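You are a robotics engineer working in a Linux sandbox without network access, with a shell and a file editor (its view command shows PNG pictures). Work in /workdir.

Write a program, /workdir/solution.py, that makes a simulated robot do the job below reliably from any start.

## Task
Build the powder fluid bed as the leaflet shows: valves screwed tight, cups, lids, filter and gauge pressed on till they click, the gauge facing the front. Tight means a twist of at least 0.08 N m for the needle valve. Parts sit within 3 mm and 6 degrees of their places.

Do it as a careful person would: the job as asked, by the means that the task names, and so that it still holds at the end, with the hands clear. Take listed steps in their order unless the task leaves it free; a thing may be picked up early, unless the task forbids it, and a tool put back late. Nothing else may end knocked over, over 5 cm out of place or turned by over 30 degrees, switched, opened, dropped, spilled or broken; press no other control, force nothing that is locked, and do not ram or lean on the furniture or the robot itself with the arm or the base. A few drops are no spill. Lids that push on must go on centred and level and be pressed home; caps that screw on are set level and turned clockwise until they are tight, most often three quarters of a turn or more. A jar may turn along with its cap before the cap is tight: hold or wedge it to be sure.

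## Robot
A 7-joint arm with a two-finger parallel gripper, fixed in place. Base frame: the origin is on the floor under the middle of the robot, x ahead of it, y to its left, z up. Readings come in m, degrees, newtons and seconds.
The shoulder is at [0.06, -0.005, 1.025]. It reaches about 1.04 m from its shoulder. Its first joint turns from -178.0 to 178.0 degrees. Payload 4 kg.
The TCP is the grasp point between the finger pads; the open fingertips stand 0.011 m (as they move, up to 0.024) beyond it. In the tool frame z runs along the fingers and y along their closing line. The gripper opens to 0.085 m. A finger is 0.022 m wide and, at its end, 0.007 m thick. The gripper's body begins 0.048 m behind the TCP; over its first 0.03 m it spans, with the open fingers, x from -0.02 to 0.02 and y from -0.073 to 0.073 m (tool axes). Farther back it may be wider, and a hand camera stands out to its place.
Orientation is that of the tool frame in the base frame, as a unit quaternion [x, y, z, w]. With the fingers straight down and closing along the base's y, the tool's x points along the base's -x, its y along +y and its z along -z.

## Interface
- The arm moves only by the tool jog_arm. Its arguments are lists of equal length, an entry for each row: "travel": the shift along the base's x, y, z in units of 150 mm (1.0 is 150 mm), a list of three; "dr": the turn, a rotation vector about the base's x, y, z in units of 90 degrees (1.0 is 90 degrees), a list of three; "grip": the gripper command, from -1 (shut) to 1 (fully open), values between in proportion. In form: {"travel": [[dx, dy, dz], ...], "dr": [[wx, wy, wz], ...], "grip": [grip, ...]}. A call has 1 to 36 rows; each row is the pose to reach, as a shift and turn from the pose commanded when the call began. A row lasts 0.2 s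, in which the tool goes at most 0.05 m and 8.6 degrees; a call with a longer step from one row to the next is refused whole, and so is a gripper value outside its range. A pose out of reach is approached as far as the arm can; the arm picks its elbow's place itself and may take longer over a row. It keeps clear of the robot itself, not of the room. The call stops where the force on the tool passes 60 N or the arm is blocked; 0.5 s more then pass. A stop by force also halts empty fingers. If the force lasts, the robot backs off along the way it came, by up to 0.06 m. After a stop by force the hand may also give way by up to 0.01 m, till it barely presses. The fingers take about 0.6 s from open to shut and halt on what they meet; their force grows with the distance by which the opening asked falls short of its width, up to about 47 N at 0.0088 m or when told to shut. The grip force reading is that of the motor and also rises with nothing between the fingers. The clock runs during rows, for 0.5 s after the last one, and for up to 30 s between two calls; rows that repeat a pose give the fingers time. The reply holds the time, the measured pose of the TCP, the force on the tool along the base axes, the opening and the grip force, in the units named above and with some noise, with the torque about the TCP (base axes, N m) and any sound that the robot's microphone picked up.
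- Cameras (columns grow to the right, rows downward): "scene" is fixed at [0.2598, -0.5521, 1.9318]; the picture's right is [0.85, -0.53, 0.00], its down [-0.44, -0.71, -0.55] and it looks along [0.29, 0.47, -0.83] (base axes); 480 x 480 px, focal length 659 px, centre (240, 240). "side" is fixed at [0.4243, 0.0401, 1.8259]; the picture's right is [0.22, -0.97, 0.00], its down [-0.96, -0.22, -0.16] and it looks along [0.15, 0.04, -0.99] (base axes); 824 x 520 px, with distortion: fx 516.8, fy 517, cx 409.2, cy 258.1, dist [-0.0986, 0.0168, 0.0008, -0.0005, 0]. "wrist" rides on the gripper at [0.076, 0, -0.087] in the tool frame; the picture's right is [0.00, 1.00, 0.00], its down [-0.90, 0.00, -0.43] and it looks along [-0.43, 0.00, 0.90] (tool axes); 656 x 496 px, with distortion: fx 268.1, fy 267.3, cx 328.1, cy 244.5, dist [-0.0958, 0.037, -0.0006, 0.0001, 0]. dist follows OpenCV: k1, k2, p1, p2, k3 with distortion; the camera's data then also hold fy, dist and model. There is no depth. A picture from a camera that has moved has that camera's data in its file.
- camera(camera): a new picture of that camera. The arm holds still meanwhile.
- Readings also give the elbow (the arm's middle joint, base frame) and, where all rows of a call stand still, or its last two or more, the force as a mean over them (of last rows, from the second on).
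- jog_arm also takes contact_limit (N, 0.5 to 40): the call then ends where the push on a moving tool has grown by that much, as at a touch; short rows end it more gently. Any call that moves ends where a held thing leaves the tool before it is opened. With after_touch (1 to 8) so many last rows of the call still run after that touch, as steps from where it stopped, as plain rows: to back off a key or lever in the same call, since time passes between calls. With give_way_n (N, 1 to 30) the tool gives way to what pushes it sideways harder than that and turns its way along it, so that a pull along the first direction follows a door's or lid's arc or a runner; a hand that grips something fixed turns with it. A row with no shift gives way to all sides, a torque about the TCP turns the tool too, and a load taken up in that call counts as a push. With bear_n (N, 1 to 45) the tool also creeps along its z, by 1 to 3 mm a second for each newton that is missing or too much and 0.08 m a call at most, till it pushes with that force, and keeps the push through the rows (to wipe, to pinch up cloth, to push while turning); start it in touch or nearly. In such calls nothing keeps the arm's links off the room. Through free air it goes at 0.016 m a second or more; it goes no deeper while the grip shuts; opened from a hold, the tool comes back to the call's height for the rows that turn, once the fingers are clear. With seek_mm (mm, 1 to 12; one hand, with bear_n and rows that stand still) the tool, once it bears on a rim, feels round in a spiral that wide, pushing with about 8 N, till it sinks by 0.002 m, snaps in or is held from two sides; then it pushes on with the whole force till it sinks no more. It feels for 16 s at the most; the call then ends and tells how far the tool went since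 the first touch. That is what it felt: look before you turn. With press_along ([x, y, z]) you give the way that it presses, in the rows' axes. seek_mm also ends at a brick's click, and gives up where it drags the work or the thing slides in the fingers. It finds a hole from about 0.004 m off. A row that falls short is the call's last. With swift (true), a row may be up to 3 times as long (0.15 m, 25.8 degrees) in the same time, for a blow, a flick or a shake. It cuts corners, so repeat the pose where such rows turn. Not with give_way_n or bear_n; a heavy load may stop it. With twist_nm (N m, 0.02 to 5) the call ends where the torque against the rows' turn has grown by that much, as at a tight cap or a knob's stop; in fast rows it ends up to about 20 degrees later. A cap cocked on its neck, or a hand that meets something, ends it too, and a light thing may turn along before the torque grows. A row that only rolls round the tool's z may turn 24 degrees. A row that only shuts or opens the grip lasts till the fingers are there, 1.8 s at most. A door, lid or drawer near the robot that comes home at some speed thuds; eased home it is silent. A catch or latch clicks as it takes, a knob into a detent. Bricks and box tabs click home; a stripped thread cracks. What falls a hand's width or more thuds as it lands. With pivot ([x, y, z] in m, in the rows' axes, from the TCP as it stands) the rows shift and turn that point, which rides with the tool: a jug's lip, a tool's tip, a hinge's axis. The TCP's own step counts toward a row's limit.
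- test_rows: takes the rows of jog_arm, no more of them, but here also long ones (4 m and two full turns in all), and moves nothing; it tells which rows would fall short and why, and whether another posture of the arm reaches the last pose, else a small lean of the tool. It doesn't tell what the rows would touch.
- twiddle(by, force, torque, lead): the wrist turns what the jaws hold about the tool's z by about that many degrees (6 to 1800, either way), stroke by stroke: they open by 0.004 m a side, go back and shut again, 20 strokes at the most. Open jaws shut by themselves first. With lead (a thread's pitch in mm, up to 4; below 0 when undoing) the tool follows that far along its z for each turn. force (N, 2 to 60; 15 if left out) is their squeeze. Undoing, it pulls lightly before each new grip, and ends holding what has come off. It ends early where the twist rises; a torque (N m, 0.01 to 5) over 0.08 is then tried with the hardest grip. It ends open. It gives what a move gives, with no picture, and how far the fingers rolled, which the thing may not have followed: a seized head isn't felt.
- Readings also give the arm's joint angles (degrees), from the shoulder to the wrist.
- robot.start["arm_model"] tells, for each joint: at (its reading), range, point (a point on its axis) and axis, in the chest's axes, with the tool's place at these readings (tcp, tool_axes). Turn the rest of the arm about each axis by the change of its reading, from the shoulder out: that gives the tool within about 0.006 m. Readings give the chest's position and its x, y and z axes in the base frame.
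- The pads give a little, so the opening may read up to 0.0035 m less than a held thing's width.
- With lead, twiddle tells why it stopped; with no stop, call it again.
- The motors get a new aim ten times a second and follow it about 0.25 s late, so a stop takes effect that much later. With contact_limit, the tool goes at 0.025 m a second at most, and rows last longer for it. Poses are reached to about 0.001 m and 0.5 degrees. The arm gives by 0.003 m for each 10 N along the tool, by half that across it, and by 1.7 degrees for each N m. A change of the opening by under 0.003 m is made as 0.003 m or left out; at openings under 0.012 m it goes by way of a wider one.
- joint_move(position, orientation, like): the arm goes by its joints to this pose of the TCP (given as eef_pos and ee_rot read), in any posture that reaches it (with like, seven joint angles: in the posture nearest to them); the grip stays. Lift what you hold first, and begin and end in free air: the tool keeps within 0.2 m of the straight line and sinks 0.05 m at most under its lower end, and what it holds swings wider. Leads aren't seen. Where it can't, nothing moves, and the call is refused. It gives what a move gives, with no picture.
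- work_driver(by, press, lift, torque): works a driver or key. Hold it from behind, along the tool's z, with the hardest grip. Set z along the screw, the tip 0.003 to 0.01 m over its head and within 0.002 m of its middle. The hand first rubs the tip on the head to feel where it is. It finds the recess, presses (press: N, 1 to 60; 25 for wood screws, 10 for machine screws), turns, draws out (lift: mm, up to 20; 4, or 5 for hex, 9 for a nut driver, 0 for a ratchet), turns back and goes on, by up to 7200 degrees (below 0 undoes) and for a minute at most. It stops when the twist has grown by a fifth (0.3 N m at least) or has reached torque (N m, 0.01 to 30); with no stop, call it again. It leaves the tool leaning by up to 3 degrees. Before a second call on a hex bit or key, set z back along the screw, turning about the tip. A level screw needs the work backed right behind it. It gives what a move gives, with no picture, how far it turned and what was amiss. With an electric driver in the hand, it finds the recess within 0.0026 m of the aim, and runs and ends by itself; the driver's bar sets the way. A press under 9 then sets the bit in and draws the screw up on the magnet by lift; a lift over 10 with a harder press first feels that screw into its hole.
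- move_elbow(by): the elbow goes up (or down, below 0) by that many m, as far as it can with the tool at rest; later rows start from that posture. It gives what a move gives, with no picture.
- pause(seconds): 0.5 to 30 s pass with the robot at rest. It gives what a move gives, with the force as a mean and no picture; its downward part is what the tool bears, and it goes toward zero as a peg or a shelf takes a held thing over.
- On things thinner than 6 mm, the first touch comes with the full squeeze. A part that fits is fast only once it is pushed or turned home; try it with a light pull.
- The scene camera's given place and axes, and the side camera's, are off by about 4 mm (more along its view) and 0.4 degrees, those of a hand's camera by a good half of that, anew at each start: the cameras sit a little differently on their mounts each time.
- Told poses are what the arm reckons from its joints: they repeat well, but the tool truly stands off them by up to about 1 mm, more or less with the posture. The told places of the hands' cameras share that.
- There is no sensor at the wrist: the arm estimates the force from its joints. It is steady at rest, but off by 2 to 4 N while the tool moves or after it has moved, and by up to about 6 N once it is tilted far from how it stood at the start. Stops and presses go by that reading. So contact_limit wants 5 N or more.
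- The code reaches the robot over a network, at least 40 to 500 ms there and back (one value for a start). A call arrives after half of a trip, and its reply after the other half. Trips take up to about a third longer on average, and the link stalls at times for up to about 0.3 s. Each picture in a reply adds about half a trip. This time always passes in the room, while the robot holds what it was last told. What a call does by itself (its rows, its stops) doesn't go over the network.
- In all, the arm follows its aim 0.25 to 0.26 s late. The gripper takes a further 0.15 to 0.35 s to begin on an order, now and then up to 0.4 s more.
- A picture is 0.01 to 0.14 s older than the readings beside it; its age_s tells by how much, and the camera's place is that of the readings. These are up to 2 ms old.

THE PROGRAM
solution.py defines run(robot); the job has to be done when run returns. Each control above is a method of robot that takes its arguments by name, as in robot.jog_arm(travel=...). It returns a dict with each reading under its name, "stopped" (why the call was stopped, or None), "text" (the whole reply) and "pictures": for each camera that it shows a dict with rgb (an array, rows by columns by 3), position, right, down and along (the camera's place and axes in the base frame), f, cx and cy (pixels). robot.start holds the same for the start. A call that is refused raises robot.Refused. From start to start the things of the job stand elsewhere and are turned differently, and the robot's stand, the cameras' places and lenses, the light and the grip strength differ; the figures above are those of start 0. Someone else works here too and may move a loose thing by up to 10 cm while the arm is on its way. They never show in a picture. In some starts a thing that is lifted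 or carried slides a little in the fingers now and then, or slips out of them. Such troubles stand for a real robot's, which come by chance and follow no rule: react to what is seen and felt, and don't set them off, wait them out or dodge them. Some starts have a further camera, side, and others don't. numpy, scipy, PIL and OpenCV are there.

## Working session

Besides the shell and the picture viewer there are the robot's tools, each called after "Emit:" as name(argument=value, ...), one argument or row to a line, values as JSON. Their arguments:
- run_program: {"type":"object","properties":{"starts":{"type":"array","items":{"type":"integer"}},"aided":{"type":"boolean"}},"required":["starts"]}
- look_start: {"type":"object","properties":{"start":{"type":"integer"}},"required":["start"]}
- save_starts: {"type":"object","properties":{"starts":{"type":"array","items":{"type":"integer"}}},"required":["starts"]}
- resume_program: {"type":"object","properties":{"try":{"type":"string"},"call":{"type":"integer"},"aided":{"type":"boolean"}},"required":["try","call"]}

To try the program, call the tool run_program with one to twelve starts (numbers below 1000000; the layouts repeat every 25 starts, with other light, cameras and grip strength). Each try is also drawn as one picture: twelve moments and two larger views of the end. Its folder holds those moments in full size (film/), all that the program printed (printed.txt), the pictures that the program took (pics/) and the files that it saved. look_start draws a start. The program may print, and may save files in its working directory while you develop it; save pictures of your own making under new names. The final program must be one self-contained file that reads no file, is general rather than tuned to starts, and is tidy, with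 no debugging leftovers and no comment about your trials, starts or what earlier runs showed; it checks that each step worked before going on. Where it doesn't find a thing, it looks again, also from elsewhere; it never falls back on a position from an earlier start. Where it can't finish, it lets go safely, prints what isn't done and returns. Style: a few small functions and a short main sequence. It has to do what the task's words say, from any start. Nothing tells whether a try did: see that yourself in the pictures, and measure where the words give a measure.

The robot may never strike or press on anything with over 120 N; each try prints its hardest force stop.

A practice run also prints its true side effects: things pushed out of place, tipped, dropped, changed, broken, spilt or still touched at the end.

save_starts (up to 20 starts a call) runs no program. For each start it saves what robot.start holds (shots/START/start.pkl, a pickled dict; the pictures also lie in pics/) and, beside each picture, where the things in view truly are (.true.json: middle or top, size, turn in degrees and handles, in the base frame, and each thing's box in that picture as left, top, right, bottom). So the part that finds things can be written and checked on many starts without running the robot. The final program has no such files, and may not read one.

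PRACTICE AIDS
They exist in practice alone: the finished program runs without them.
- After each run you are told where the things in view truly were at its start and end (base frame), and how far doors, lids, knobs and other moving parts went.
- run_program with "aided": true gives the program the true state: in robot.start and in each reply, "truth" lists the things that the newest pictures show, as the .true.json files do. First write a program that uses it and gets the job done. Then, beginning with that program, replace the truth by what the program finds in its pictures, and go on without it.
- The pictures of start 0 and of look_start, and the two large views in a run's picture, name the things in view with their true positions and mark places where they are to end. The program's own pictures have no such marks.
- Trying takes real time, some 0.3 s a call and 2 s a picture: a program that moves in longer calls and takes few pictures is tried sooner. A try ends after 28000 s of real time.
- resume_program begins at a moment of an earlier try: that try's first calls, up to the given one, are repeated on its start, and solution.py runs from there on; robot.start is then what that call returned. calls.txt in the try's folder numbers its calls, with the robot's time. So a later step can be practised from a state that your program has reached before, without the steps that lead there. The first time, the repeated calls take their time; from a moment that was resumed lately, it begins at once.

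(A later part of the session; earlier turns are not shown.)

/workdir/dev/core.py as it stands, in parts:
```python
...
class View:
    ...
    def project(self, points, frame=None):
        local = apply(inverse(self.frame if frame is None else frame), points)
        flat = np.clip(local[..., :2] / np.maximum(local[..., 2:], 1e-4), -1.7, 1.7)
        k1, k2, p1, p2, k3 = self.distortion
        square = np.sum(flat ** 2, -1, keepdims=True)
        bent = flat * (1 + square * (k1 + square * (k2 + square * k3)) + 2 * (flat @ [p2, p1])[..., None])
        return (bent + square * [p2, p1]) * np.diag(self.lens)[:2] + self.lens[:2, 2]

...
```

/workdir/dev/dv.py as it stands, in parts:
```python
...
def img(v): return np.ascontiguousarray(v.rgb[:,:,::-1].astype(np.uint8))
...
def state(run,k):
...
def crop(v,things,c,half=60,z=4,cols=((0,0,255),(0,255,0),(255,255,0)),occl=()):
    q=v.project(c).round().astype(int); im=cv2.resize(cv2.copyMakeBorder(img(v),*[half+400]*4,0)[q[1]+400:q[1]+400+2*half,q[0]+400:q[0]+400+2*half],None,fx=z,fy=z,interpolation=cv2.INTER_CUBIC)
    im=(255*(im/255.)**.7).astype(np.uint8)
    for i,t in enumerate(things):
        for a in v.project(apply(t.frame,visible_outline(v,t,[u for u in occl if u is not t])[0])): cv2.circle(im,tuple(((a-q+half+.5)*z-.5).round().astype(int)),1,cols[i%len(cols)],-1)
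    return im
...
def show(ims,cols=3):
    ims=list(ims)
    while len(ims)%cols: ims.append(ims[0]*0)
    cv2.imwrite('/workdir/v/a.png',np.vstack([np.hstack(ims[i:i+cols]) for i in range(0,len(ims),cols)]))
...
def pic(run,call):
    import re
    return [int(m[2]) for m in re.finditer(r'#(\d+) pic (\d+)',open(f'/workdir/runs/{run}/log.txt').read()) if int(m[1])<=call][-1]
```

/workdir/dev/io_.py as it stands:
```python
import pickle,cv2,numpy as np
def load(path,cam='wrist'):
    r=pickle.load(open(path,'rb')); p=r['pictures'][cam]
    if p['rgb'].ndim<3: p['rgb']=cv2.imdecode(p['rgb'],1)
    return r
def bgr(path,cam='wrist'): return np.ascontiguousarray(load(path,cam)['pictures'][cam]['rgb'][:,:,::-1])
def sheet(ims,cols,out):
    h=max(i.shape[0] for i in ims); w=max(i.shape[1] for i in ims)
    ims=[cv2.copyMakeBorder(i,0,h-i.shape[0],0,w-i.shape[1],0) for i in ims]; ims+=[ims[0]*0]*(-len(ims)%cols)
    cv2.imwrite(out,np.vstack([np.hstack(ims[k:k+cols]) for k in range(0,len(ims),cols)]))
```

```bash
cd /workdir; cat dev/dv.py; cat dev/dig.py; cat dev/lg.sh dev/at.sh
```

```text
import os; os.environ['OMP_NUM_THREADS']=os.environ['OPENBLAS_NUM_THREADS']='1'
import sys,glob,time; sys.path[:0]=['/workdir/dev']
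from core import *
from io_ import *
Q,B=pickle.load(open('/workdir/dev/ba.pkl','rb'))
def toolof(last): return pose(last['eef_pos'],Rotation.from_quat(last['ee_rot']).as_matrix())
def getview(f,mount=True,cast=None):
    r=load('/workdir/runs/'+f+'.pkl'); s=int(f.split('start')[1].split('/')[0])
    M=pose(Q[s][3:6],Rotation.from_rotvec(Q[s][6:]).as_matrix()) if mount is True and s in Q else np.eye(4) if isinstance(mount,bool) else mount
    v=View(r['pictures']['wrist'],toolof(r['last']),r['last']['width'],M,cast); v.truth=r.get('truth'); return v
def img(v): return np.ascontiguousarray(v.rgb[:,:,::-1].astype(np.uint8))
STARTS=[28,30,33,34,35,36,38,39,40,42,44,49]
def views(run,ks,mount=np.eye(4),cast=None):
    if cast is None: cast=np.median([getview(f'{run}/p{k:03d}',mount).cast for k in range(5)],0)
    return [getview(f'{run}/p{k:03d}',mount,cast) for k in ks]
def truths(V):
    T={}
    for v in V:
        for t in v.truth or []: T.setdefault((t['name'],tuple(t['centre'][:2])),t)
    return list(T.values())
def overlay(v,things,z=1):
    im=cv2.resize(img(v),None,fx=z,fy=z,interpolation=cv2.INTER_CUBIC)
    for t in things:
        o=visible_outline(v,t,[u for u in things if u is not t])
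        for q in v.project(apply(t.frame,o[0])): cv2.circle(im,tuple(((q+.5)*z-.5).round().astype(int)),0 if z<2 else 1,(0,0,255),-1)
    return im
def desc(t):
    a=t.frame[:3,2]; return f"{t.name:11s} {np.round(t.middle*1000,1)} tilt {angle(a,Z):.0f} yaw {np.degrees(np.arctan2(t.frame[1,0],t.frame[0,0])):.0f}"
def state(run,k):
    "view k of a run with the scene state saved with it"
    import os
    j=max(j for j in range(k+1) if os.path.exists(f'/workdir/runs/{run}/s{j:03d}.pkl')) if k>12 else 12
    S=pickle.load(open(f'/workdir/runs/{run}/s{j:03d}.pkl','rb')); v=getview(f'{run}/p{k:03d}',S['mount'],S['cast'])
    sc=Scene(None); sc.things=[Thing(n,f) for n,f in S['things']]; sc.base,sc.leaflet,sc.rack=sc.things[:3]; sc.mount,sc.cast=S['mount'],S['cast']
    if S['seats']: sc.base.shape=Shape(*sc.base.shape.solids,*(so.moved(seat) for n,seat in S['seats'] for so in SHAPES[n].solids),spacing=3*MM)
    if S['held']:
        sc.hold=Hold(*S['hold']); f=v.tool@inverse(sc.hold.grasp); sc.held=min((t for t in sc.things if t.name==S['held'] and t.frame is not None),key=lambda t:dist(t.frame[:3,3],f[:3,3]))
    return v,sc
def crop(v,things,c,half=60,z=4,cols=((0,0,255),(0,255,0),(255,255,0)),occl=()):
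    q=v.project(c).round().astype(int); im=cv2.resize(cv2.copyMakeBorder(img(v),*[half+400]*4,0)[q[1]+400:q[1]+400+2*half,q[0]+400:q[0]+400+2*half],None,fx=z,fy=z,interpolation=cv2.INTER_CUBIC)
    im=(255*(im/255.)**.7).astype(np.uint8)
    for i,t in enumerate(things):
        for a in v.project(apply(t.frame,visible_outline(v,t,[u for u in occl if u is not t])[0])): cv2.circle(im,tuple(((a-q+half+.5)*z-.5).round().astype(int)),1,cols[i%len(cols)],-1)
    return im
def laststate(run):
    return max(int(f[-7:-4]) for f in glob.glob(f'/workdir/runs/{run}/s[0-9][0-9][0-9].pkl'))
def bestviews(run,c,n=3,upto=999,frm=0):
    "numbers of the pictures that show the point c from nearest"
    out=[]
    for f in sorted(glob.glob(f'/workdir/runs/{run}/p[0-9][0-9][0-9].pkl')):
        k=int(f[-7:-4]); p=pickle.load(open(f,'rb'))['pictures']['wrist']; d=np.array(c)-p['position']; z=d@p['along']
        if frm<=k<=upto and z>0 and abs(d@p['right']/z)<.9 and -.75<d@p['down']/z<.15: out.append((dist(d),k,np.array(p['position'])))
    ch=[]
    for d,k,e in sorted(out,key=lambda o:o[0]):
        if all(dist(e,o[1])>.06 for o in ch): ch.append((k,e))
    return [k for k,_ in ch[:n]]
def show(ims,cols=3):
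    ims=list(ims)
    while len(ims)%cols: ims.append(ims[0]*0)
    cv2.imwrite('/workdir/v/a.png',np.vstack([np.hstack(ims[i:i+cols]) for i in range(0,len(ims),cols)]))
def mv(m): return f'cost {m.cost:.1f} '+(f'{m.part.name} pitch {angle(m.hold.grasp[:3,2],-Z):.0f} w{m.hold.width*1000:.0f} open {m.opening*1000:.0f} holdcost {m.hold.cost:.1f} lean {angle((m.part.frame@m.turn@m.hold.grasp)[:3,2],-Z):.0f} -> {m.goal.host and m.goal.host.name} {(m.goal.frame[:3,3]*1000).round().tolist()} tilt {angle(m.goal.frame[:3,2],Z):.0f}' if m.part else '')
def plan(sc,name,near=None,k=0):
    ps=[t for t in sc.things if t.name==name and t.frame is not None]
    if near is not None: ps=[min(ps,key=lambda t:dist(t.middle,near))]
    seat=[s for st in STEPS for n,s in st if n==name][k]; t=time.time(); m=next_move(sc,[(p,Goal(sc.base,seat)) for p in ps]); print(f'{time.time()-t:.1f}s',mv(m)); return m
def pic(run,call):
    import re
    return [int(m[2]) for m in re.finditer(r'#(\d+) pic (\d+)',open(f'/workdir/runs/{run}/log.txt').read()) if int(m[1])<=call][-1]
import sys,re,glob
for run in sys.argv[1:]:
  for d in sorted(glob.glob(f'/workdir/runs/{run}*')):
    print('==',d.split('/')[-1]); n=0; first=True; last=None; tot=0
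    for l in open(d+'/log.txt'):
        l=l.rstrip(); m=re.match(r'#(\d+)',l)
        if m: n=int(m[1])
        e=re.search(r'err\[(.*?)\] tilt (\d+)/(\d+)',l); big=False
        if e and not re.search('base|board|leaflet',l): big=max(abs(float(x)) for x in e[1].split(','))>3 or min(abs(int(e[2])-int(e[3])),abs(180-int(e[2])-int(e[3])))>5
        f=re.search(r' F\[(.*?)\]',l); hard=f and sum(float(x)**2 for x in f[1].split(','))**.5>50
        if l.startswith('SEARCH'):
            if first: first=False; continue
        if (big and 'track' not in l or hard or re.search(r'TESTDROP|RECOVER|LOWER.*False|SITS False|moved inf|^SEARCH|NONE|seek_mm|out of reach|blocked|thud|crack|left the tool|DRAG|PRESS_HOME False|PUSH_HOME False|SCREW_TIGHT False|passed 60|bear_n.: 45',l)
            or re.match(r'PLAN.*cost (\d\d|[7-9]|inf)',l) or re.search(r'moved ([6-9]|\d\d+)\.',l)):
            l=re.sub(r' j\[.*?\]| Tz\S+| t\d+ |; the commanded pose.*',' ',l).strip().replace(', ',',').replace('jog_a','j')
            if l!=last: print('' if m else n,l[:190])
            last=l
#!/bin/bash
# lg.sh run from to : compact log
cut -c1-${W:-200} /workdir/runs/$1/log.txt | sed 's/ j\[[^]]*\]//; s/jog_a/j/; s/contact_limit/cl/; s/the force on the tool changed.*/touch/' | awk -v a=$2 -v b=$3 '/^#/{n=substr($1,2)+0} n>=a&&n<=b'
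#!/bin/bash
# at.sh run pattern nth before after
f=/workdir/runs/$1/log.txt; n=$(grep -n -E "$2" $f | sed -n $3p | cut -d: -f1); sed -n $((n-$4)),$((n+$5))p $f | grep -v '^#[0-9]* pic' | sed "s/ j\[[^]]*\]//; s/jog_a/j/; s/'contact_limit'/cl/; s/the force on the tool changed.*/touch/; s/; the commanded pose.*//" | cut -c1-${W:-170}; echo
```

```bash
cd /workdir; cat > dev/t.py <<'E'
from dv import *
run='027_start255'
ims=[]
for c in (315,330,416):
    k=pic(run,c); v,sc=state(run,k); ims.append(img(v))
    for p in ([.540,-.025,.796],[.61,-.074,.796],[.679,-.124,.796]):
        q=v.project(np.array(p)).round().astype(int)
        if (q>5).all() and (q<v.size-5).all():
            print(c,p,v.rgb[q[1]-2:q[1]+3,q[0]-2:q[0]+3].mean((0,1)).round(), v.even[q[1],q[0]].round(2), v.cast.round(2),{n:int(l[q[1],q[0]]) for n,l in v.layers.items() if l[q[1],q[0]]})
k=6; v,sc=state(run,12); ims.append(img(v))
show(ims,2)
E
python3 dev/t.py
```

```text
315 [0.54, -0.025, 0.796] [254. 254. 178.] [1.52 1.62 1.31] [1.09 1.02 0.89] {'dial': 255}
315 [0.61, -0.074, 0.796] [142. 132. 117.] [0.9  0.9  0.92] [1.09 1.02 0.89] {'dial': 165, 'black': 96, 'grey': 255}
330 [0.54, -0.025, 0.796] [254. 253. 181.] [1.49 1.58 1.3 ] [1.09 1.02 0.89] {'cream': 5, 'white': 42, 'dial': 255}
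330 [0.61, -0.074, 0.796] [127. 118. 104.] [0.67 0.65 0.66] [1.09 1.02 0.89] {'black': 174, 'grey': 255}
416 [0.54, -0.025, 0.796] [251. 226. 158.] [1.31 1.26 1.01] [1.09 1.02 0.89] {'wood': 74, 'cream': 181, 'white': 9, 'dial': 201}
416 [0.61, -0.074, 0.796] [255. 229. 156.] [1.31 1.26 0.98] [1.09 1.02 0.89] {'wood': 169, 'cream': 255, 'dial': 50}
416 [0.679, -0.124, 0.796] [254. 254. 194.] [1.31 1.4  1.23] [1.09 1.02 0.89] {'white': 112, 'paper': 75, 'dial': 255, 'black': 56, 'grey': 149}
```

View /workdir/v/a.png

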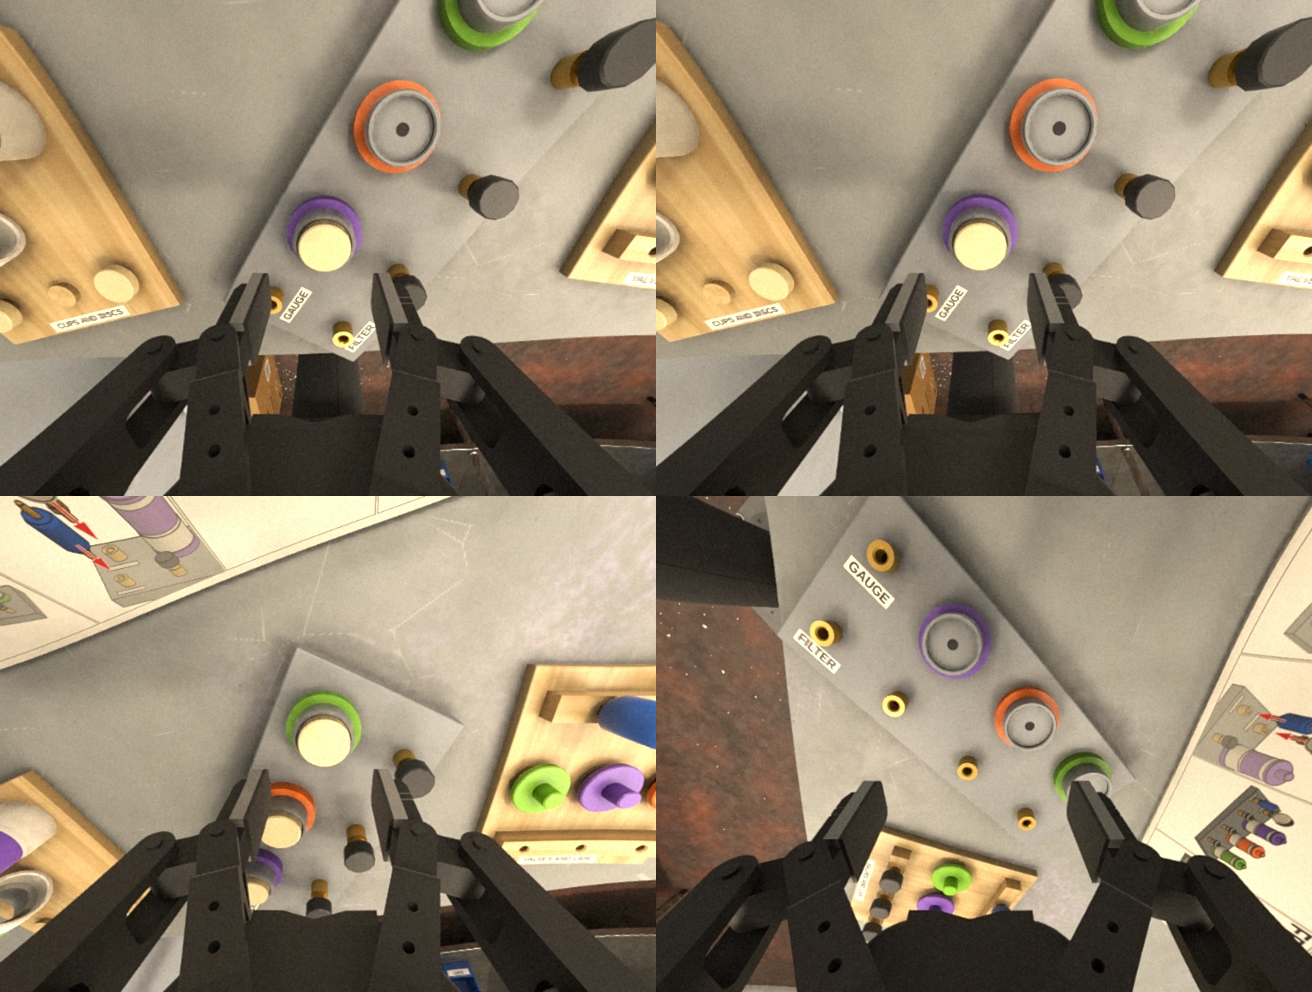

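```bash
cd /workdir; python3 dev/dig.py 027_start257 | cut -c1-200; grep -n -E "stopped|passed" runs/027_start253/log.txt runs/027_start238/log.txt runs/027_start257/log.txt | grep -v -E "force on the tool changed|twist|torque" | cut -c1-330 | sed 's/ j\[[^]]*\]//' | head -30
```

```text
== 027_start257
319 track green cup [699.1,354.7,788.9] moved inf agr [0.07,0.01,1.0]
325 SEARCH 1s False doubt ['green cup [675.8,304.8,787.3]','green cup [675.8,304.8,787.3]']
325 green cup NONE
332 SEARCH 4s [676.0,305.0,787.0] doubt []
 #365 j20 p[652.0,298.5,867.4] F[-0.9,0.3,-1.5]  w0.0   ['stopped in row 7: the held thing left the tool
365 RECOVER Mishap('the arm was stopped on its way')
376 SEARCH 2s False doubt ['disc [653.3,344.7,754.5]','disc [653.4,344.7,754.6]']
376 disc NONE
383 SEARCH 1s [653.0,345.0,754.0] doubt []
407 SITS False disc [0.4,2.2,1.6] 0
610 hold gauge shift(tool) [-1.3,-0.1,2.8] rot [0.1,2.9,-0.1] [0.86,0.99,0.96] err[-2.5,-4.3,-4.2] tilt 2/2
 #614 j10 p[732.2,191.9,827.0] F[-0.5,-0.9,0.4]  w39.1  {'bear_n': 12,'seek_mm': 4} ['the tool went since the first touch: [-0.0034,-0.003,-0.0106]','stopped in row 10: it sank and bears agai
runs/027_start253/log.txt:665:#474 jog_a10 t972 p[639.5,48.9,835.2] F[-0.5,-2.3,-1.2] Tz0.06 w48.3 {'bear_n': 12, 'seek_mm': 4} ['the tool went since the first touch: [-0.0017, -0.0023, -0.014]', 'stopped in row 10: it sank and bears again, or is held from two sides;']
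runs/027_start253/log.txt:965:#654 jog_a10 t1279 p[780.2,-22.5,856.7] F[-0.7,1.2,0.2] Tz0.21 w0.0 {'bear_n': 22, 'give_way_n': 3} ['heard: snap', 'stops so far: 1, the hardest at 60 N', 'stopped in row 6: the force on the tool passed its limit at 60 N (the ']
runs/027_start238/log.txt:837:#596 jog_a10 t1228 p[547.5,15.7,855.3] F[1.9,0.2,1.2] Tz-0.1 w0.0 {'bear_n': 22, 'give_way_n': 3} ['heard: snap', 'stops so far: 1, the hardest at 60 N', 'stopped in row 5: the force on the tool passed its limit at 60 N (the ']
runs/027_start257/log.txt:479:#365 jog_a20 t862 p[652.0,298.5,867.4] F[-0.9,0.3,-1.5] Tz0.07 w0.0  ['stopped in row 7: the held thing left the tool; the commanded pose is ']
runs/027_start257/log.txt:480:RECOVER Mishap('the arm was stopped on its way') 
runs/027_start257/log.txt:887:#614 jog_a10 t1389 p[732.2,191.9,827.0] F[-0.5,-0.9,0.4] Tz-0.02 w39.1 {'bear_n': 12, 'seek_mm': 4} ['the tool went since the first touch: [-0.0034, -0.003, -0.0106]', 'stopped in row 10: it sank and bears again, or is held from two sides;']
```

```bash
cd /workdir; W=170 dev/lg.sh 027_start253 648 657; W=170 dev/lg.sh 027_start238 590 599; echo; W=190 dev/lg.sh 027_start253 560 606 | grep -v pic; grep -h "passed its limit" runs/02[0-7]*/log.txt | cut -c1-220 | sed 's/ j\[[^]]*\]//'
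```

```text
#648 j2 t1270 p[752.0,-16.3,907.4] F[0.4,1.0,-0.6] Tz0.11 w35.9  
#649 j2 t1271 p[752.0,-16.3,907.2] F[0.5,0.7,0.5] Tz0.08 w0.0  
#650 j8 t1273 p[776.5,-23.4,881.3] F[0.7,0.6,-1.0] Tz0.05 w0.0  
#651 pic 117
   track rack board [647.3, -277.2, 752.4] moved 2.0 agr [0.9, 0.13, 0.7] 
  look True 0.6s base [678.3, 74.5, 803.3] err[0.3, 1.5, 0.2] tilt 0/0
#652 j1 t1275 p[776.6,-23.3,864.4] F[0.1,0.4,-0.4] Tz0.11 w0.0  
#653 j4 t1277 p[776.8,-23.3,857.7] F[0.0,0.5,0.8] Tz0.24 w0.0 {'cl': 6} ['stopped in row 4: touch
#654 j10 t1279 p[780.2,-22.5,856.7] F[-0.7,1.2,0.2] Tz0.21 w0.0 {'bear_n': 22, 'give_way_n': 3} ['heard: snap', 'stops so far: 1, the hardest
#655 j6 t1281 p[780.5,-22.9,891.6] F[-0.8,0.1,-1.3] Tz0.16 w1.9  ['stops so far: 1, the hardest at 60 N']
PRESS_HOME True
ATTACH gauge
#656 j12 t1284 p[519.4,-0.6,1049.6] F[0.6,0.5,-0.7] Tz0.06 w1.9  ['stops so far: 1, the hardest at 60 N']
#657 joint0 t1286 p[520.1,0.6,1050.3] F[0.7,-0.3,0.3] Tz0.05 w1.9  ['stops so far: 1, the hardest at 60 N']
CPU 190 {'identify': 58, 'sits_at': 0, 'next_move': 12, 'track': 34, 'look': 90, 'take': 30, 'measure_hold': 23, 'lower': 0, 'stroke_for': 0, 'screw_tight': 3, 'attach': 
#590 j2 t1217 p[520.8,0.3,919.6] F[3.0,-2.8,1.4] Tz0.27 w56.0  
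#591 j2 t1218 p[520.9,0.4,919.1] F[2.7,-2.7,1.2] Tz0.27 w0.0  
#592 j21 t1223 p[545.8,15.1,880.0] F[1.8,0.0,2.6] Tz0.04 w0.0  
#593 pic 102
  look True 0.6s base [676.9, 3.3, 802.8] err[-1.1, -1.6, -0.3] tilt 0/0
#594 j1 t1225 p[544.6,15.9,862.2] F[1.5,0.2,2.9] Tz-0.08 w0.0  
#595 j4 t1227 p[545.8,15.8,856.3] F[1.9,-0.3,1.4] Tz-0.08 w0.0 {'cl': 6} ['stopped in row 4: touch
#596 j10 t1228 p[547.5,15.7,855.3] F[1.9,0.2,1.2] Tz-0.1 w0.0 {'bear_n': 22, 'give_way_n': 3} ['heard: snap', 'stops so far: 1, the hardest at 6
#597 j6 t1230 p[547.9,15.4,890.3] F[1.6,-0.9,0.5] Tz-0.2 w1.9  ['stops so far: 1, the hardest at 60 N']
PRESS_HOME True
ATTACH gauge
#598 j7 t1233 p[520.5,0.1,1050.5] F[1.2,0.5,2.1] Tz-0.07 w1.9  ['stops so far: 1, the hardest at 60 N']
#599 joint0 t1234 p[520.4,0.1,1049.9] F[1.4,0.9,1.9] Tz-0.03 w1.9  ['stops so far: 1, the hardest at 60 N']
CPU 173 {'identify': 61, 'sits_at': 0, 'next_move': 11, 'track': 29, 'look': 69, 'take': 22, 'measure_hold': 13, 'lower': 0, 'stroke_for': 0, 'screw_tight': 3, 'attach': 

  look True 0.7s filter [731.1, -239.7, 788.1] err[0.1, 1.3, 0.1] tilt 0/0
#561 j1 t1125 p[718.9,-236.8,845.5] F[1.3,1.2,-1.8] Tz0.1 w43.2  
#562 j9 t1127 p[727.5,-238.5,811.4] F[0.0,-0.6,-1.3] Tz0.31 w43.2 {'cl': 6} 
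#563 j2 t1129 p[727.3,-238.6,811.8] F[-0.3,0.6,0.3] Tz0.21 w28.1  
TAKE True
#564 j5 t1131 p[727.7,-238.4,832.0] F[0.5,0.8,-2.5] Tz-0.01 w28.1  
#565 j14 t1134 p[801.5,37.1,940.4] F[1.0,0.4,-1.6] Tz0.24 w27.5  
  hold filter shift(tool) [-4.9, -0.5, 6.1] rot [-0.2, -1.2, -0.0] [0.66, 0.86, 0.92] err[-4.1, 0.5, -7.6] tilt 1/2
   track leaflet [951.0, -3.5, 873.0] moved 5.3 agr [0.72, 0.74, 0.42] err[-32.7, 1.6, -0.0] tilt 65/0
   track rack board [647.0, -277.3, 753.7] moved 0.6 agr [0.91, 0.17, 0.66] 
  look True 2.1s base [678.1, 74.4, 803.5] err[0.1, 1.4, 0.4] tilt 0/0
#567 j2 t1138 p[804.2,36.7,872.9] F[1.8,1.3,-0.9] Tz0.09 w27.5  
#568 j6 t1140 p[804.3,36.5,850.0] F[2.1,0.6,-1.1] Tz0.29 w27.5 {'cl': 6} 
  hold filter shift(tool) [0.2, -0.0, -0.4] rot [0.3, 0.1, 0.1] [0.66, 0.85, 0.92] err[-3.6, 1.1, -7.5] tilt 0/2
  look True 2.0s base [678.8, 74.4, 803.8] err[0.8, 1.4, 0.7] tilt 0/0
#570 j1 t1143 p[804.7,36.9,847.2] F[0.3,1.3,-0.7] Tz0.2 w27.5  
#571 j5 t1145 p[805.0,36.6,834.4] F[0.2,1.4,-1.4] Tz0.09 w27.5 {'cl': 6} ['stopped in row 5: touch
#572 j10 t1148 p[807.5,36.0,834.1] F[-1.9,0.5,20.6] Tz0.11 w27.3 {'bear_n': 22, 'give_way_n': 3} 
LOWER filter True gap [2.6, -0.6, 3.3] lean 16 roll 5
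#573 j2 t1150 p[807.4,35.9,833.3] F[1.0,1.2,0.5] Tz0.12 w44.0  
#574 j5 t1151 p[792.8,36.7,845.3] F[1.5,0.7,-1.7] Tz0.14 w44.0  
   track filter [806.1, 37.0, 801.2] moved 3.4 agr [0.67, 0.91, 1.0] err[-3.5, -0.4, -10.5] tilt 0/0
  look True 0.4s filter [809.2, 34.9, 804.4] err[-2.8, -0.1, -7.6] tilt 0/0
SITS False filter [-3.7, 0.1, 4.2] 0
#576 j5 t1154 p[795.4,36.4,906.0] F[0.2,0.1,-1.9] Tz0.1 w44.0  
   track rack board [647.0, -277.3, 753.7] moved 0.7 agr [0.91, 0.19, 0.58] 
  look True 0.8s base [677.9, 74.3, 803.3] err[-0.1, 1.3, 0.2] tilt 0/0 filter [810.6, 35.8, 811.3] err[-1.4, 0.8, 0.3] tilt 0/0
SITS False filter [-5.3, -1.4, 11.5] 0
INSPECT False
SITS False filter [-5.3, -1.4, 11.5] 0
PLAN 0.0s cost 0.6 filter [810.6, 35.8, 811.3] pitch 23 w28 open 44 holdcost 0.1 -> base [805.0, 37.0, 766.0] tilt 0
#578 j1 t1156 p[795.5,36.3,906.3] F[0.0,0.3,-1.2] Tz0.08 w44.0  
#579 j2 t1157 p[795.5,36.3,906.3] F[0.0,0.3,-1.3] Tz0.07 w44.0  
#580 j4 t1158 p[791.5,35.4,906.7] F[0.5,1.4,-1.2] Tz0.07 w44.0  
  look True 0.5s filter [811.9, 36.0, 811.0] err[-0.1, 1.0, -0.0] tilt 0/0
#582 j2 t1160 p[793.8,34.7,866.4] F[1.6,1.3,-2.0] Tz0.08 w44.0  
  look True 0.6s filter [811.7, 35.9, 810.7] err[-0.3, 0.9, -0.3] tilt 0/0
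#584 j1 t1162 p[792.9,34.1,866.7] F[1.2,1.9,-0.3] Tz0.03 w44.0  
#585 j9 t1165 p[806.5,35.6,834.0] F[0.9,-0.6,-0.6] Tz0.19 w44.0 {'cl': 6} 
#586 j2 t1166 p[806.4,35.5,833.9] F[1.1,0.3,-1.3] Tz0.15 w28.1  
TAKE True
#587 j5 t1168 p[806.4,36.0,854.6] F[1.0,0.7,-2.1] Tz0.15 w28.1  
#588 j6 t1170 p[800.1,37.1,938.9] F[1.3,-0.2,-1.5] Tz0.19 w28.1  
  hold filter shift(tool) [-3.2, -0.3, 3.4] rot [0.2, -2.4, 0.1] [0.63, 0.87, 0.94] err[-1.3, 0.3, -5.7] tilt 2/1
   track rack board [647.0, -277.3, 753.7] moved 0.4 agr [0.86, 0.16, 0.43] 
  look True 2.0s base [678.0, 74.1, 803.3] err[-0.0, 1.0, 0.2] tilt 0/0
#590 j2 t1173 p[800.9,37.5,869.3] F[1.9,-0.2,0.4] Tz0.23 w28.1  
#591 j6 t1175 p[800.8,37.2,847.0] F[1.2,1.2,-1.1] Tz0.13 w28.1 {'cl': 6} 
  hold filter shift(tool) [0.8, -0.4, 0.3] rot [0.5, 4.8, 0.2] [0.77, 0.86, 0.95] err[-0.7, 0.6, -5.4] tilt 5/2
  look True 0.8s base [677.9, 74.8, 803.1] err[-0.1, 1.8, 0.0] tilt 0/0
#593 j1 t1177 p[801.8,38.1,844.0] F[1.0,-0.5,-0.8] Tz0.28 w28.1  
#594 j5 t1180 p[801.9,37.2,824.8] F[-0.5,2.1,-1.7] Tz-0.01 w28.1 {'cl': 6} 
#595 j10 t1182 p[801.7,36.5,822.9] F[-2.3,0.5,20.7] Tz0.1 w28.1 {'bear_n': 22, 'give_way_n': 3} 
LOWER filter True gap [-0.4, -1.4, -4.4] lean 20 roll 5
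#596 j2 t1185 p[801.4,36.8,823.5] F[0.8,0.8,-1.6] Tz0.11 w44.3  
#597 j5 t1187 p[782.4,36.4,831.8] F[1.2,1.2,-1.0] Tz0.0 w44.3  
  look True 0.4s filter [805.8, 37.6, 801.5] err[0.8, 1.6, 0.5] tilt 0/0
SITS True filter [-0.5, 0.2, 2.0] 0
SITS True filter [-0.5, 0.2, 2.0] 0
#599 j2 t1189 p[782.9,36.2,906.1] F[1.5,1.3,0.0] Tz0.05 w44.3  
#600 j2 t1192 p[782.8,36.1,906.0] F[1.5,1.3,0.0] Tz0.05 w12.4  
#601 j3 t1193 p[810.3,38.0,875.8] F[0.1,1.0,2.4] Tz0.07 w12.4  
  look True 0.5s base [677.6, 74.3, 803.5] err[-0.3, 1.4, 0.4] tilt 0/0
#603 j1 t1195 p[808.1,36.8,852.9] F[0.2,-0.2,-1.8] Tz0.17 w12.4  
#604 j4 t1196 p[809.5,37.5,849.0] F[1.0,0.3,-0.5] Tz0.08 w12.4 {'cl': 6} ['stopped in row 4: touch
#605 j10 t1199 p[810.3,37.5,847.7] F[-4.6,1.0,22.4] Tz0.05 w12.4 {'bear_n': 22, 'give_way_n': 3} ['heard: snap']
#606 j6 t1201 p[806.9,38.0,860.5] F[1.0,1.3,-0.8] Tz0.07 w15.7  
PRESS_HOME True
ATTACH filter
PLAN 0.6s cost 10.9 gauge [722.5, -329.7, 787.3] pitch 23 w39 open 55 holdcost 2.9 -> rack board [731.0, -240.0, 755.0] tilt 0
#596 jog_a10 t1228 p[547.5,15.7,855.3] F[1.9,0.2,1.2] Tz-0.1 w0.0 {'bear_n': 22, 'give_way_n': 3} ['heard: snap', 'stops so far: 1, the hardest at 60 N', 'stopped in row 5: the force on the tool pas
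#654 jog_a10 t1279 p[780.2,-22.5,856.7] F[-0.7,1.2,0.2] Tz0.21 w0.0 {'bear_n': 22, 'give_way_n': 3} ['heard: snap', 'stops so far: 1, the hardest at 60 N', 'stopped in row 6: the force on the too
```

```bash
cd /workdir; cat > dev/t.py <<'E'
from dv import *
run='027_start253'
ims=[]
for c in (566,569,575,577,589,592):
    k=pic(run,c); v,sc=state(run,k); f=[t for t in sc.things if t.name=='filter'][0]
    ims.append(crop(v,[f],f.middle,half=100,z=2))
show(ims,3)
E
python3 dev/t.py
```

```text
(no output)
```

View /workdir/v/a.png

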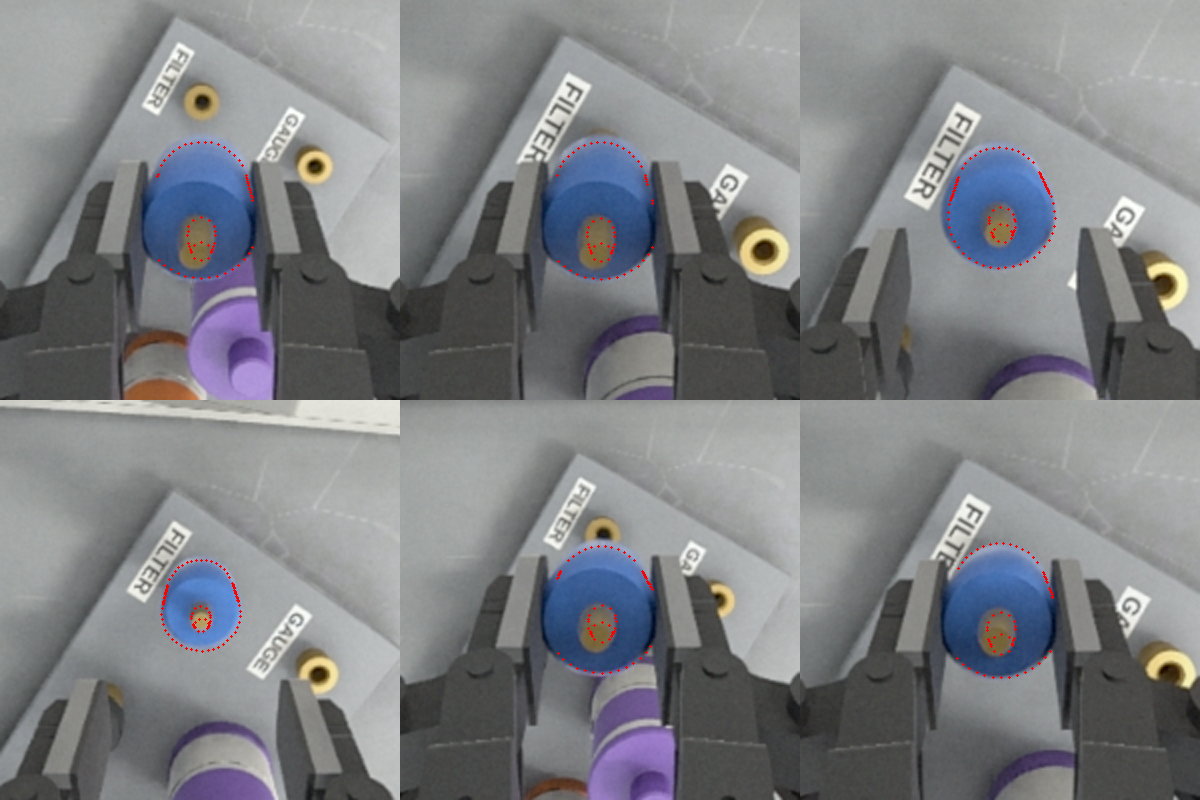

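```bash
cd /workdir; for f in runs/0{16,20,21,22,27}_*/log.txt; do awk -v f=$(basename $(dirname $f)) '/bear_n/&&/ w0.0 /{print f, prev; print f, $0} {prev=$0}' $f; done | sed "s/ j\[[^]]*\]//; s/jog_a/j/; s/'contact_limit'/cl/; s/the force on the tool changed.*/touch/; s/Tz[^ ]* //; s/, 'give_way_n': 3//" | cut -c1-150 | head -70; grep -h -A0 "passed its limit" runs/027*/calls.txt | head; grep -n "596\b" runs/027_start238/calls.txt | cut -c1-400
```

```text
016_start62 #604 j4 t1106 p[714.7,135.5,856.9] F[0.5,-1.6,2.1] w0.0 {cl: 6} ['stopped in row 4: touch
016_start62 #605 j10 t1108 p[715.8,135.4,856.7] F[-2.4,-2.4,19.9] w0.0 {'bear_n': 20} 
016_start62 #605 j10 t1108 p[715.8,135.4,856.7] F[-2.4,-2.4,19.9] w0.0 {'bear_n': 20} 
016_start62 #606 j10 t1111 p[714.6,135.4,855.7] F[-2.4,-2.7,32.3] w0.0 {'bear_n': 32} ['heard: snap']
016_start63 #579 j4 t1200 p[544.6,16.4,856.3] F[-1.1,2.1,1.5] w0.0 {cl: 6} ['stopped in row 4: touch
016_start63 #580 j10 t1203 p[545.7,16.7,855.3] F[-3.8,2.2,20.6] w0.0 {'bear_n': 20} ['heard: snap']
016_start64 #609 j4 t1257 p[756.9,-183.9,858.7] F[1.0,1.8,1.7] w0.0 {cl: 6} ['stopped in row 4: touch
016_start64 #610 j10 t1260 p[759.6,-185.3,857.5] F[-0.1,0.2,19.2] w0.0 {'bear_n': 20} 
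016_start64 #610 j10 t1260 p[759.6,-185.3,857.5] F[-0.1,0.2,19.2] w0.0 {'bear_n': 20} 
016_start64 #611 j10 t1262 p[758.1,-184.5,856.9] F[-0.2,1.5,31.5] w0.0 {'bear_n': 32} ['heard: snap']
016_start65 #383 j4 t814 p[757.3,-198.7,797.1] F[0.0,0.0,-1.2] w0.0 {cl: 6} 
016_start65 #384 j12 t818 p[740.0,-202.9,776.3] F[1.7,3.3,4.7] w0.0 {'bear_n': 6} 
016_start65 #673 j4 t1343 p[807.8,103.7,858.9] F[0.8,-0.7,2.3] w0.0 {cl: 6} ['stops so far: 1', 'stopped in row 4: touch
016_start65 #674 j10 t1346 p[808.6,103.7,857.4] F[-1.7,-0.1,19.6] w0.0 {'bear_n': 20} ['heard: snap', 'stops so far: 1']
016_start66 #246 j4 t509 p[601.7,-170.8,800.6] F[1.0,0.8,0.7] w0.0 {cl: 6} ['stopped in row 4: touch
016_start66 #247 j12 t512 p[613.3,-152.8,800.4] F[-0.3,-1.4,6.3] w0.0 {'bear_n': 6} 
016_start66 #533 j4 t1018 p[736.2,229.8,791.5] F[-0.7,-0.4,5.0] w0.0 {cl: 6} 
016_start66 #534 j12 t1020 p[737.4,211.2,791.5] F[0.8,2.6,6.2] w0.0 {'bear_n': 6} 
016_start66 #547 j4 t1044 p[734.8,204.8,791.5] F[0.3,0.6,1.8] w0.0 {cl: 6} ['stopped in row 4: touch
016_start66 #548 j12 t1047 p[741.7,186.2,791.6] F[-0.2,2.7,6.9] w0.0 {'bear_n': 6} 
016_start66 #623 j4 t1177 p[640.9,274.4,855.5] F[0.5,-0.1,4.5] w0.0 {cl: 6} 
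016_start66 #624 j10 t1180 p[641.2,275.3,855.1] F[-1.6,-0.2,19.9] w0.0 {'bear_n': 20} 
016_start66 #624 j10 t1180 p[641.2,275.3,855.1] F[-1.6,-0.2,19.9] w0.0 {'bear_n': 20} 
016_start66 #625 j10 t1182 p[641.2,274.7,854.4] F[-0.4,-0.4,32.1] w0.0 {'bear_n': 32} ['heard: snap']
016_start67 #558 j4 t1084 p[708.0,182.8,856.3] F[-0.1,1.1,1.0] w0.0 {cl: 6} ['stopped in row 4: touch
016_start67 #559 j10 t1086 p[708.1,182.9,856.0] F[-2.5,0.1,19.5] w0.0 {'bear_n': 20} 
016_start67 #559 j10 t1086 p[708.1,182.9,856.0] F[-2.5,0.1,19.5] w0.0 {'bear_n': 20} 
016_start67 #560 j10 t1089 p[707.6,182.8,855.1] F[-1.0,0.2,30.9] w0.0 {'bear_n': 32} ['heard: snap']
020_start69 #518 j4 t1048 p[885.6,-426.5,783.9] F[0.0,-0.6,1.6] w0.0 {cl: 6} 
020_start69 #519 j12 t1051 p[876.9,-410.5,783.6] F[3.9,-3.7,6.5] w0.0 {'bear_n': 6} 
020_start69 #553 j4 t1123 p[698.4,-131.3,856.8] F[0.0,-0.4,0.4] w0.0 {cl: 6} ['stopped in row 4: touch
020_start69 #554 j10 t1126 p[698.3,-131.1,855.2] F[-1.6,0.1,20.9] w0.0 {'bear_n': 22} ['heard: snap']
020_start70 #541 j4 t1072 p[754.8,28.5,856.9] F[0.0,0.2,2.2] w0.0 {cl: 6} ['stopped in row 4: touch
020_start70 #542 j10 t1074 p[755.9,28.9,855.4] F[-2.4,0.4,21.3] w0.0 {'bear_n': 22} ['heard: snap']
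020_start72 #562 j4 t1182 p[560.1,110.9,856.3] F[-1.2,-0.8,1.0] w0.0 {cl: 6} ['stopped in row 4: touch
020_start72 #563 j10 t1185 p[560.2,110.8,856.0] F[-4.3,-2.1,22.2] w0.0 {'bear_n': 22} 
020_start72 #563 j10 t1185 p[560.2,110.8,856.0] F[-4.3,-2.1,22.2] w0.0 {'bear_n': 22} 
020_start72 #564 j10 t1188 p[561.1,110.6,855.6] F[-3.4,-1.1,28.3] w0.0 {'bear_n': 30} 
020_start72 #564 j10 t1188 p[561.1,110.6,855.6] F[-3.4,-1.1,28.3] w0.0 {'bear_n': 30} 
020_start72 #565 j10 t1190 p[560.7,110.0,855.0] F[-3.6,-1.8,37.2] w0.0 {'bear_n': 38} ['heard: snap']
020_start73 #514 j4 t980 p[740.4,160.8,857.4] F[-2.1,0.7,1.1] w0.0 {cl: 6} ['stopped in row 4: touch
020_start73 #515 j10 t983 p[741.4,161.7,855.7] F[-3.7,0.3,21.2] w0.0 {'bear_n': 22} ['heard: snap']
020_start74 #528 j4 t1085 p[809.0,28.2,858.5] F[-0.3,1.5,0.7] w0.0 {cl: 6} ['stopped in row 4: touch
020_start74 #529 j10 t1088 p[809.5,28.4,857.4] F[-3.1,1.6,21.5] w0.0 {'bear_n': 22} ['heard: snap']
021_start75 #549 j4 t1078 p[800.7,157.0,857.8] F[3.6,0.4,2.1] w0.0 {cl: 6} ['stopped in row 4: touch
021_start75 #550 j10 t1080 p[800.8,157.4,856.7] F[-0.3,-0.4,20.2] w0.0 {'bear_n': 22} ['heard: snap']
021_start76 #543 j4 t1045 p[749.6,74.0,856.8] F[-2.0,0.6,2.5] w0.0 {cl: 6} ['stopped in row 4: touch
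021_start76 #544 j10 t1047 p[752.0,75.2,855.8] F[-3.8,0.9,21.5] w0.0 {'bear_n': 22} 
021_start76 #544 j10 t1047 p[752.0,75.2,855.8] F[-3.8,0.9,21.5] w0.0 {'bear_n': 22} 
021_start76 #545 j10 t1050 p[751.4,74.3,855.1] F[-3.9,0.2,29.8] w0.0 {'bear_n': 30} ['heard: snap']
021_start77 #258 j4 t662 p[737.4,-120.8,788.0] F[-0.5,0.2,-0.1] w0.0 {cl: 6} 
021_start77 #259 j12 t665 p[721.0,-125.5,764.0] F[4.4,2.9,5.1] w0.0 {'bear_n': 6} 
021_start77 #613 j4 t1434 p[502.1,7.9,855.7] F[-0.2,0.6,-0.4] w0.0 {cl: 6} ['stopped in row 4: touch
021_start77 #614 j10 t1438 p[504.5,7.9,854.3] F[-2.9,0.0,22.0] w0.0 {'bear_n': 22} ['heard: snap']
021_start79 #543 j4 t1007 p[543.9,148.2,856.1] F[-0.7,1.2,2.3] w0.0 {cl: 6} ['stopped in row 4: touch
021_start79 #544 j10 t1009 p[544.3,148.4,854.7] F[-3.0,0.0,22.2] w0.0 {'bear_n': 22} ['heard: snap']
021_start82 #562 j4 t1086 p[744.1,185.9,857.6] F[-0.9,1.7,4.8] w0.0 {cl: 6} 
021_start82 #563 j10 t1088 p[745.6,186.4,856.5] F[-4.1,0.2,22.0] w0.0 {'bear_n': 22} ['heard: snap']
022_start78 #312 j4 t642 p[778.5,-77.2,787.9] F[-1.2,-1.6,1.6] w0.0 {cl: 6} 
022_start78 #313 j12 t645 p[757.6,-83.5,767.2] F[-0.9,0.3,-0.3] w0.0 {'bear_n': 6} 
022_start80 #481 j4 t1081 p[578.4,-193.5,785.2] F[0.6,0.6,-0.1] w0.0 {cl: 6} 
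022_start80 #482 j12 t1084 p[583.7,-180.7,781.6] F[-0.9,-9.3,7.6] w0.0 {'bear_n': 6} 
022_start83 #591 j4 t1100 p[774.2,-23.3,791.9] F[-0.2,0.4,-0.6] w0.0 {cl: 6} 
022_start83 #592 j12 t1103 p[776.4,-4.4,786.1] F[10.6,-2.8,4.2] w0.0 {'bear_n': 6} 
022_start85 #366 j4 t833 p[658.7,45.2,789.1] F[-1.2,-0.4,1.9] w0.0 {cl: 6} 
022_start85 #367 j11 t836 p[646.7,39.5,789.3] F[5.2,10.8,4.6] w0.0 {'bear_n': 6} 
027_start209 #570 j4 t1141 p[593.9,102.7,856.4] F[-0.3,0.4,-0.2] w0.0 {cl: 6} ['stopped in row 4: touch
027_start209 #571 j10 t1143 p[594.5,102.7,855.1] F[-2.0,-0.2,20.9] w0.0 {'bear_n': 22} ['heard: snap']
027_start224 #575 j4 t1356 p[808.5,29.2,858.1] F[-0.4,0.2,1.9] w0.0 {cl: 6} ['stopped in row 4: touch
027_start224 #576 j10 t1359 p[809.2,28.6,856.7] F[-3.5,-1.1,22.0] w0.0 {'bear_n': 22} ['heard: snap']
596:596 1228.5 s jog_arm
```

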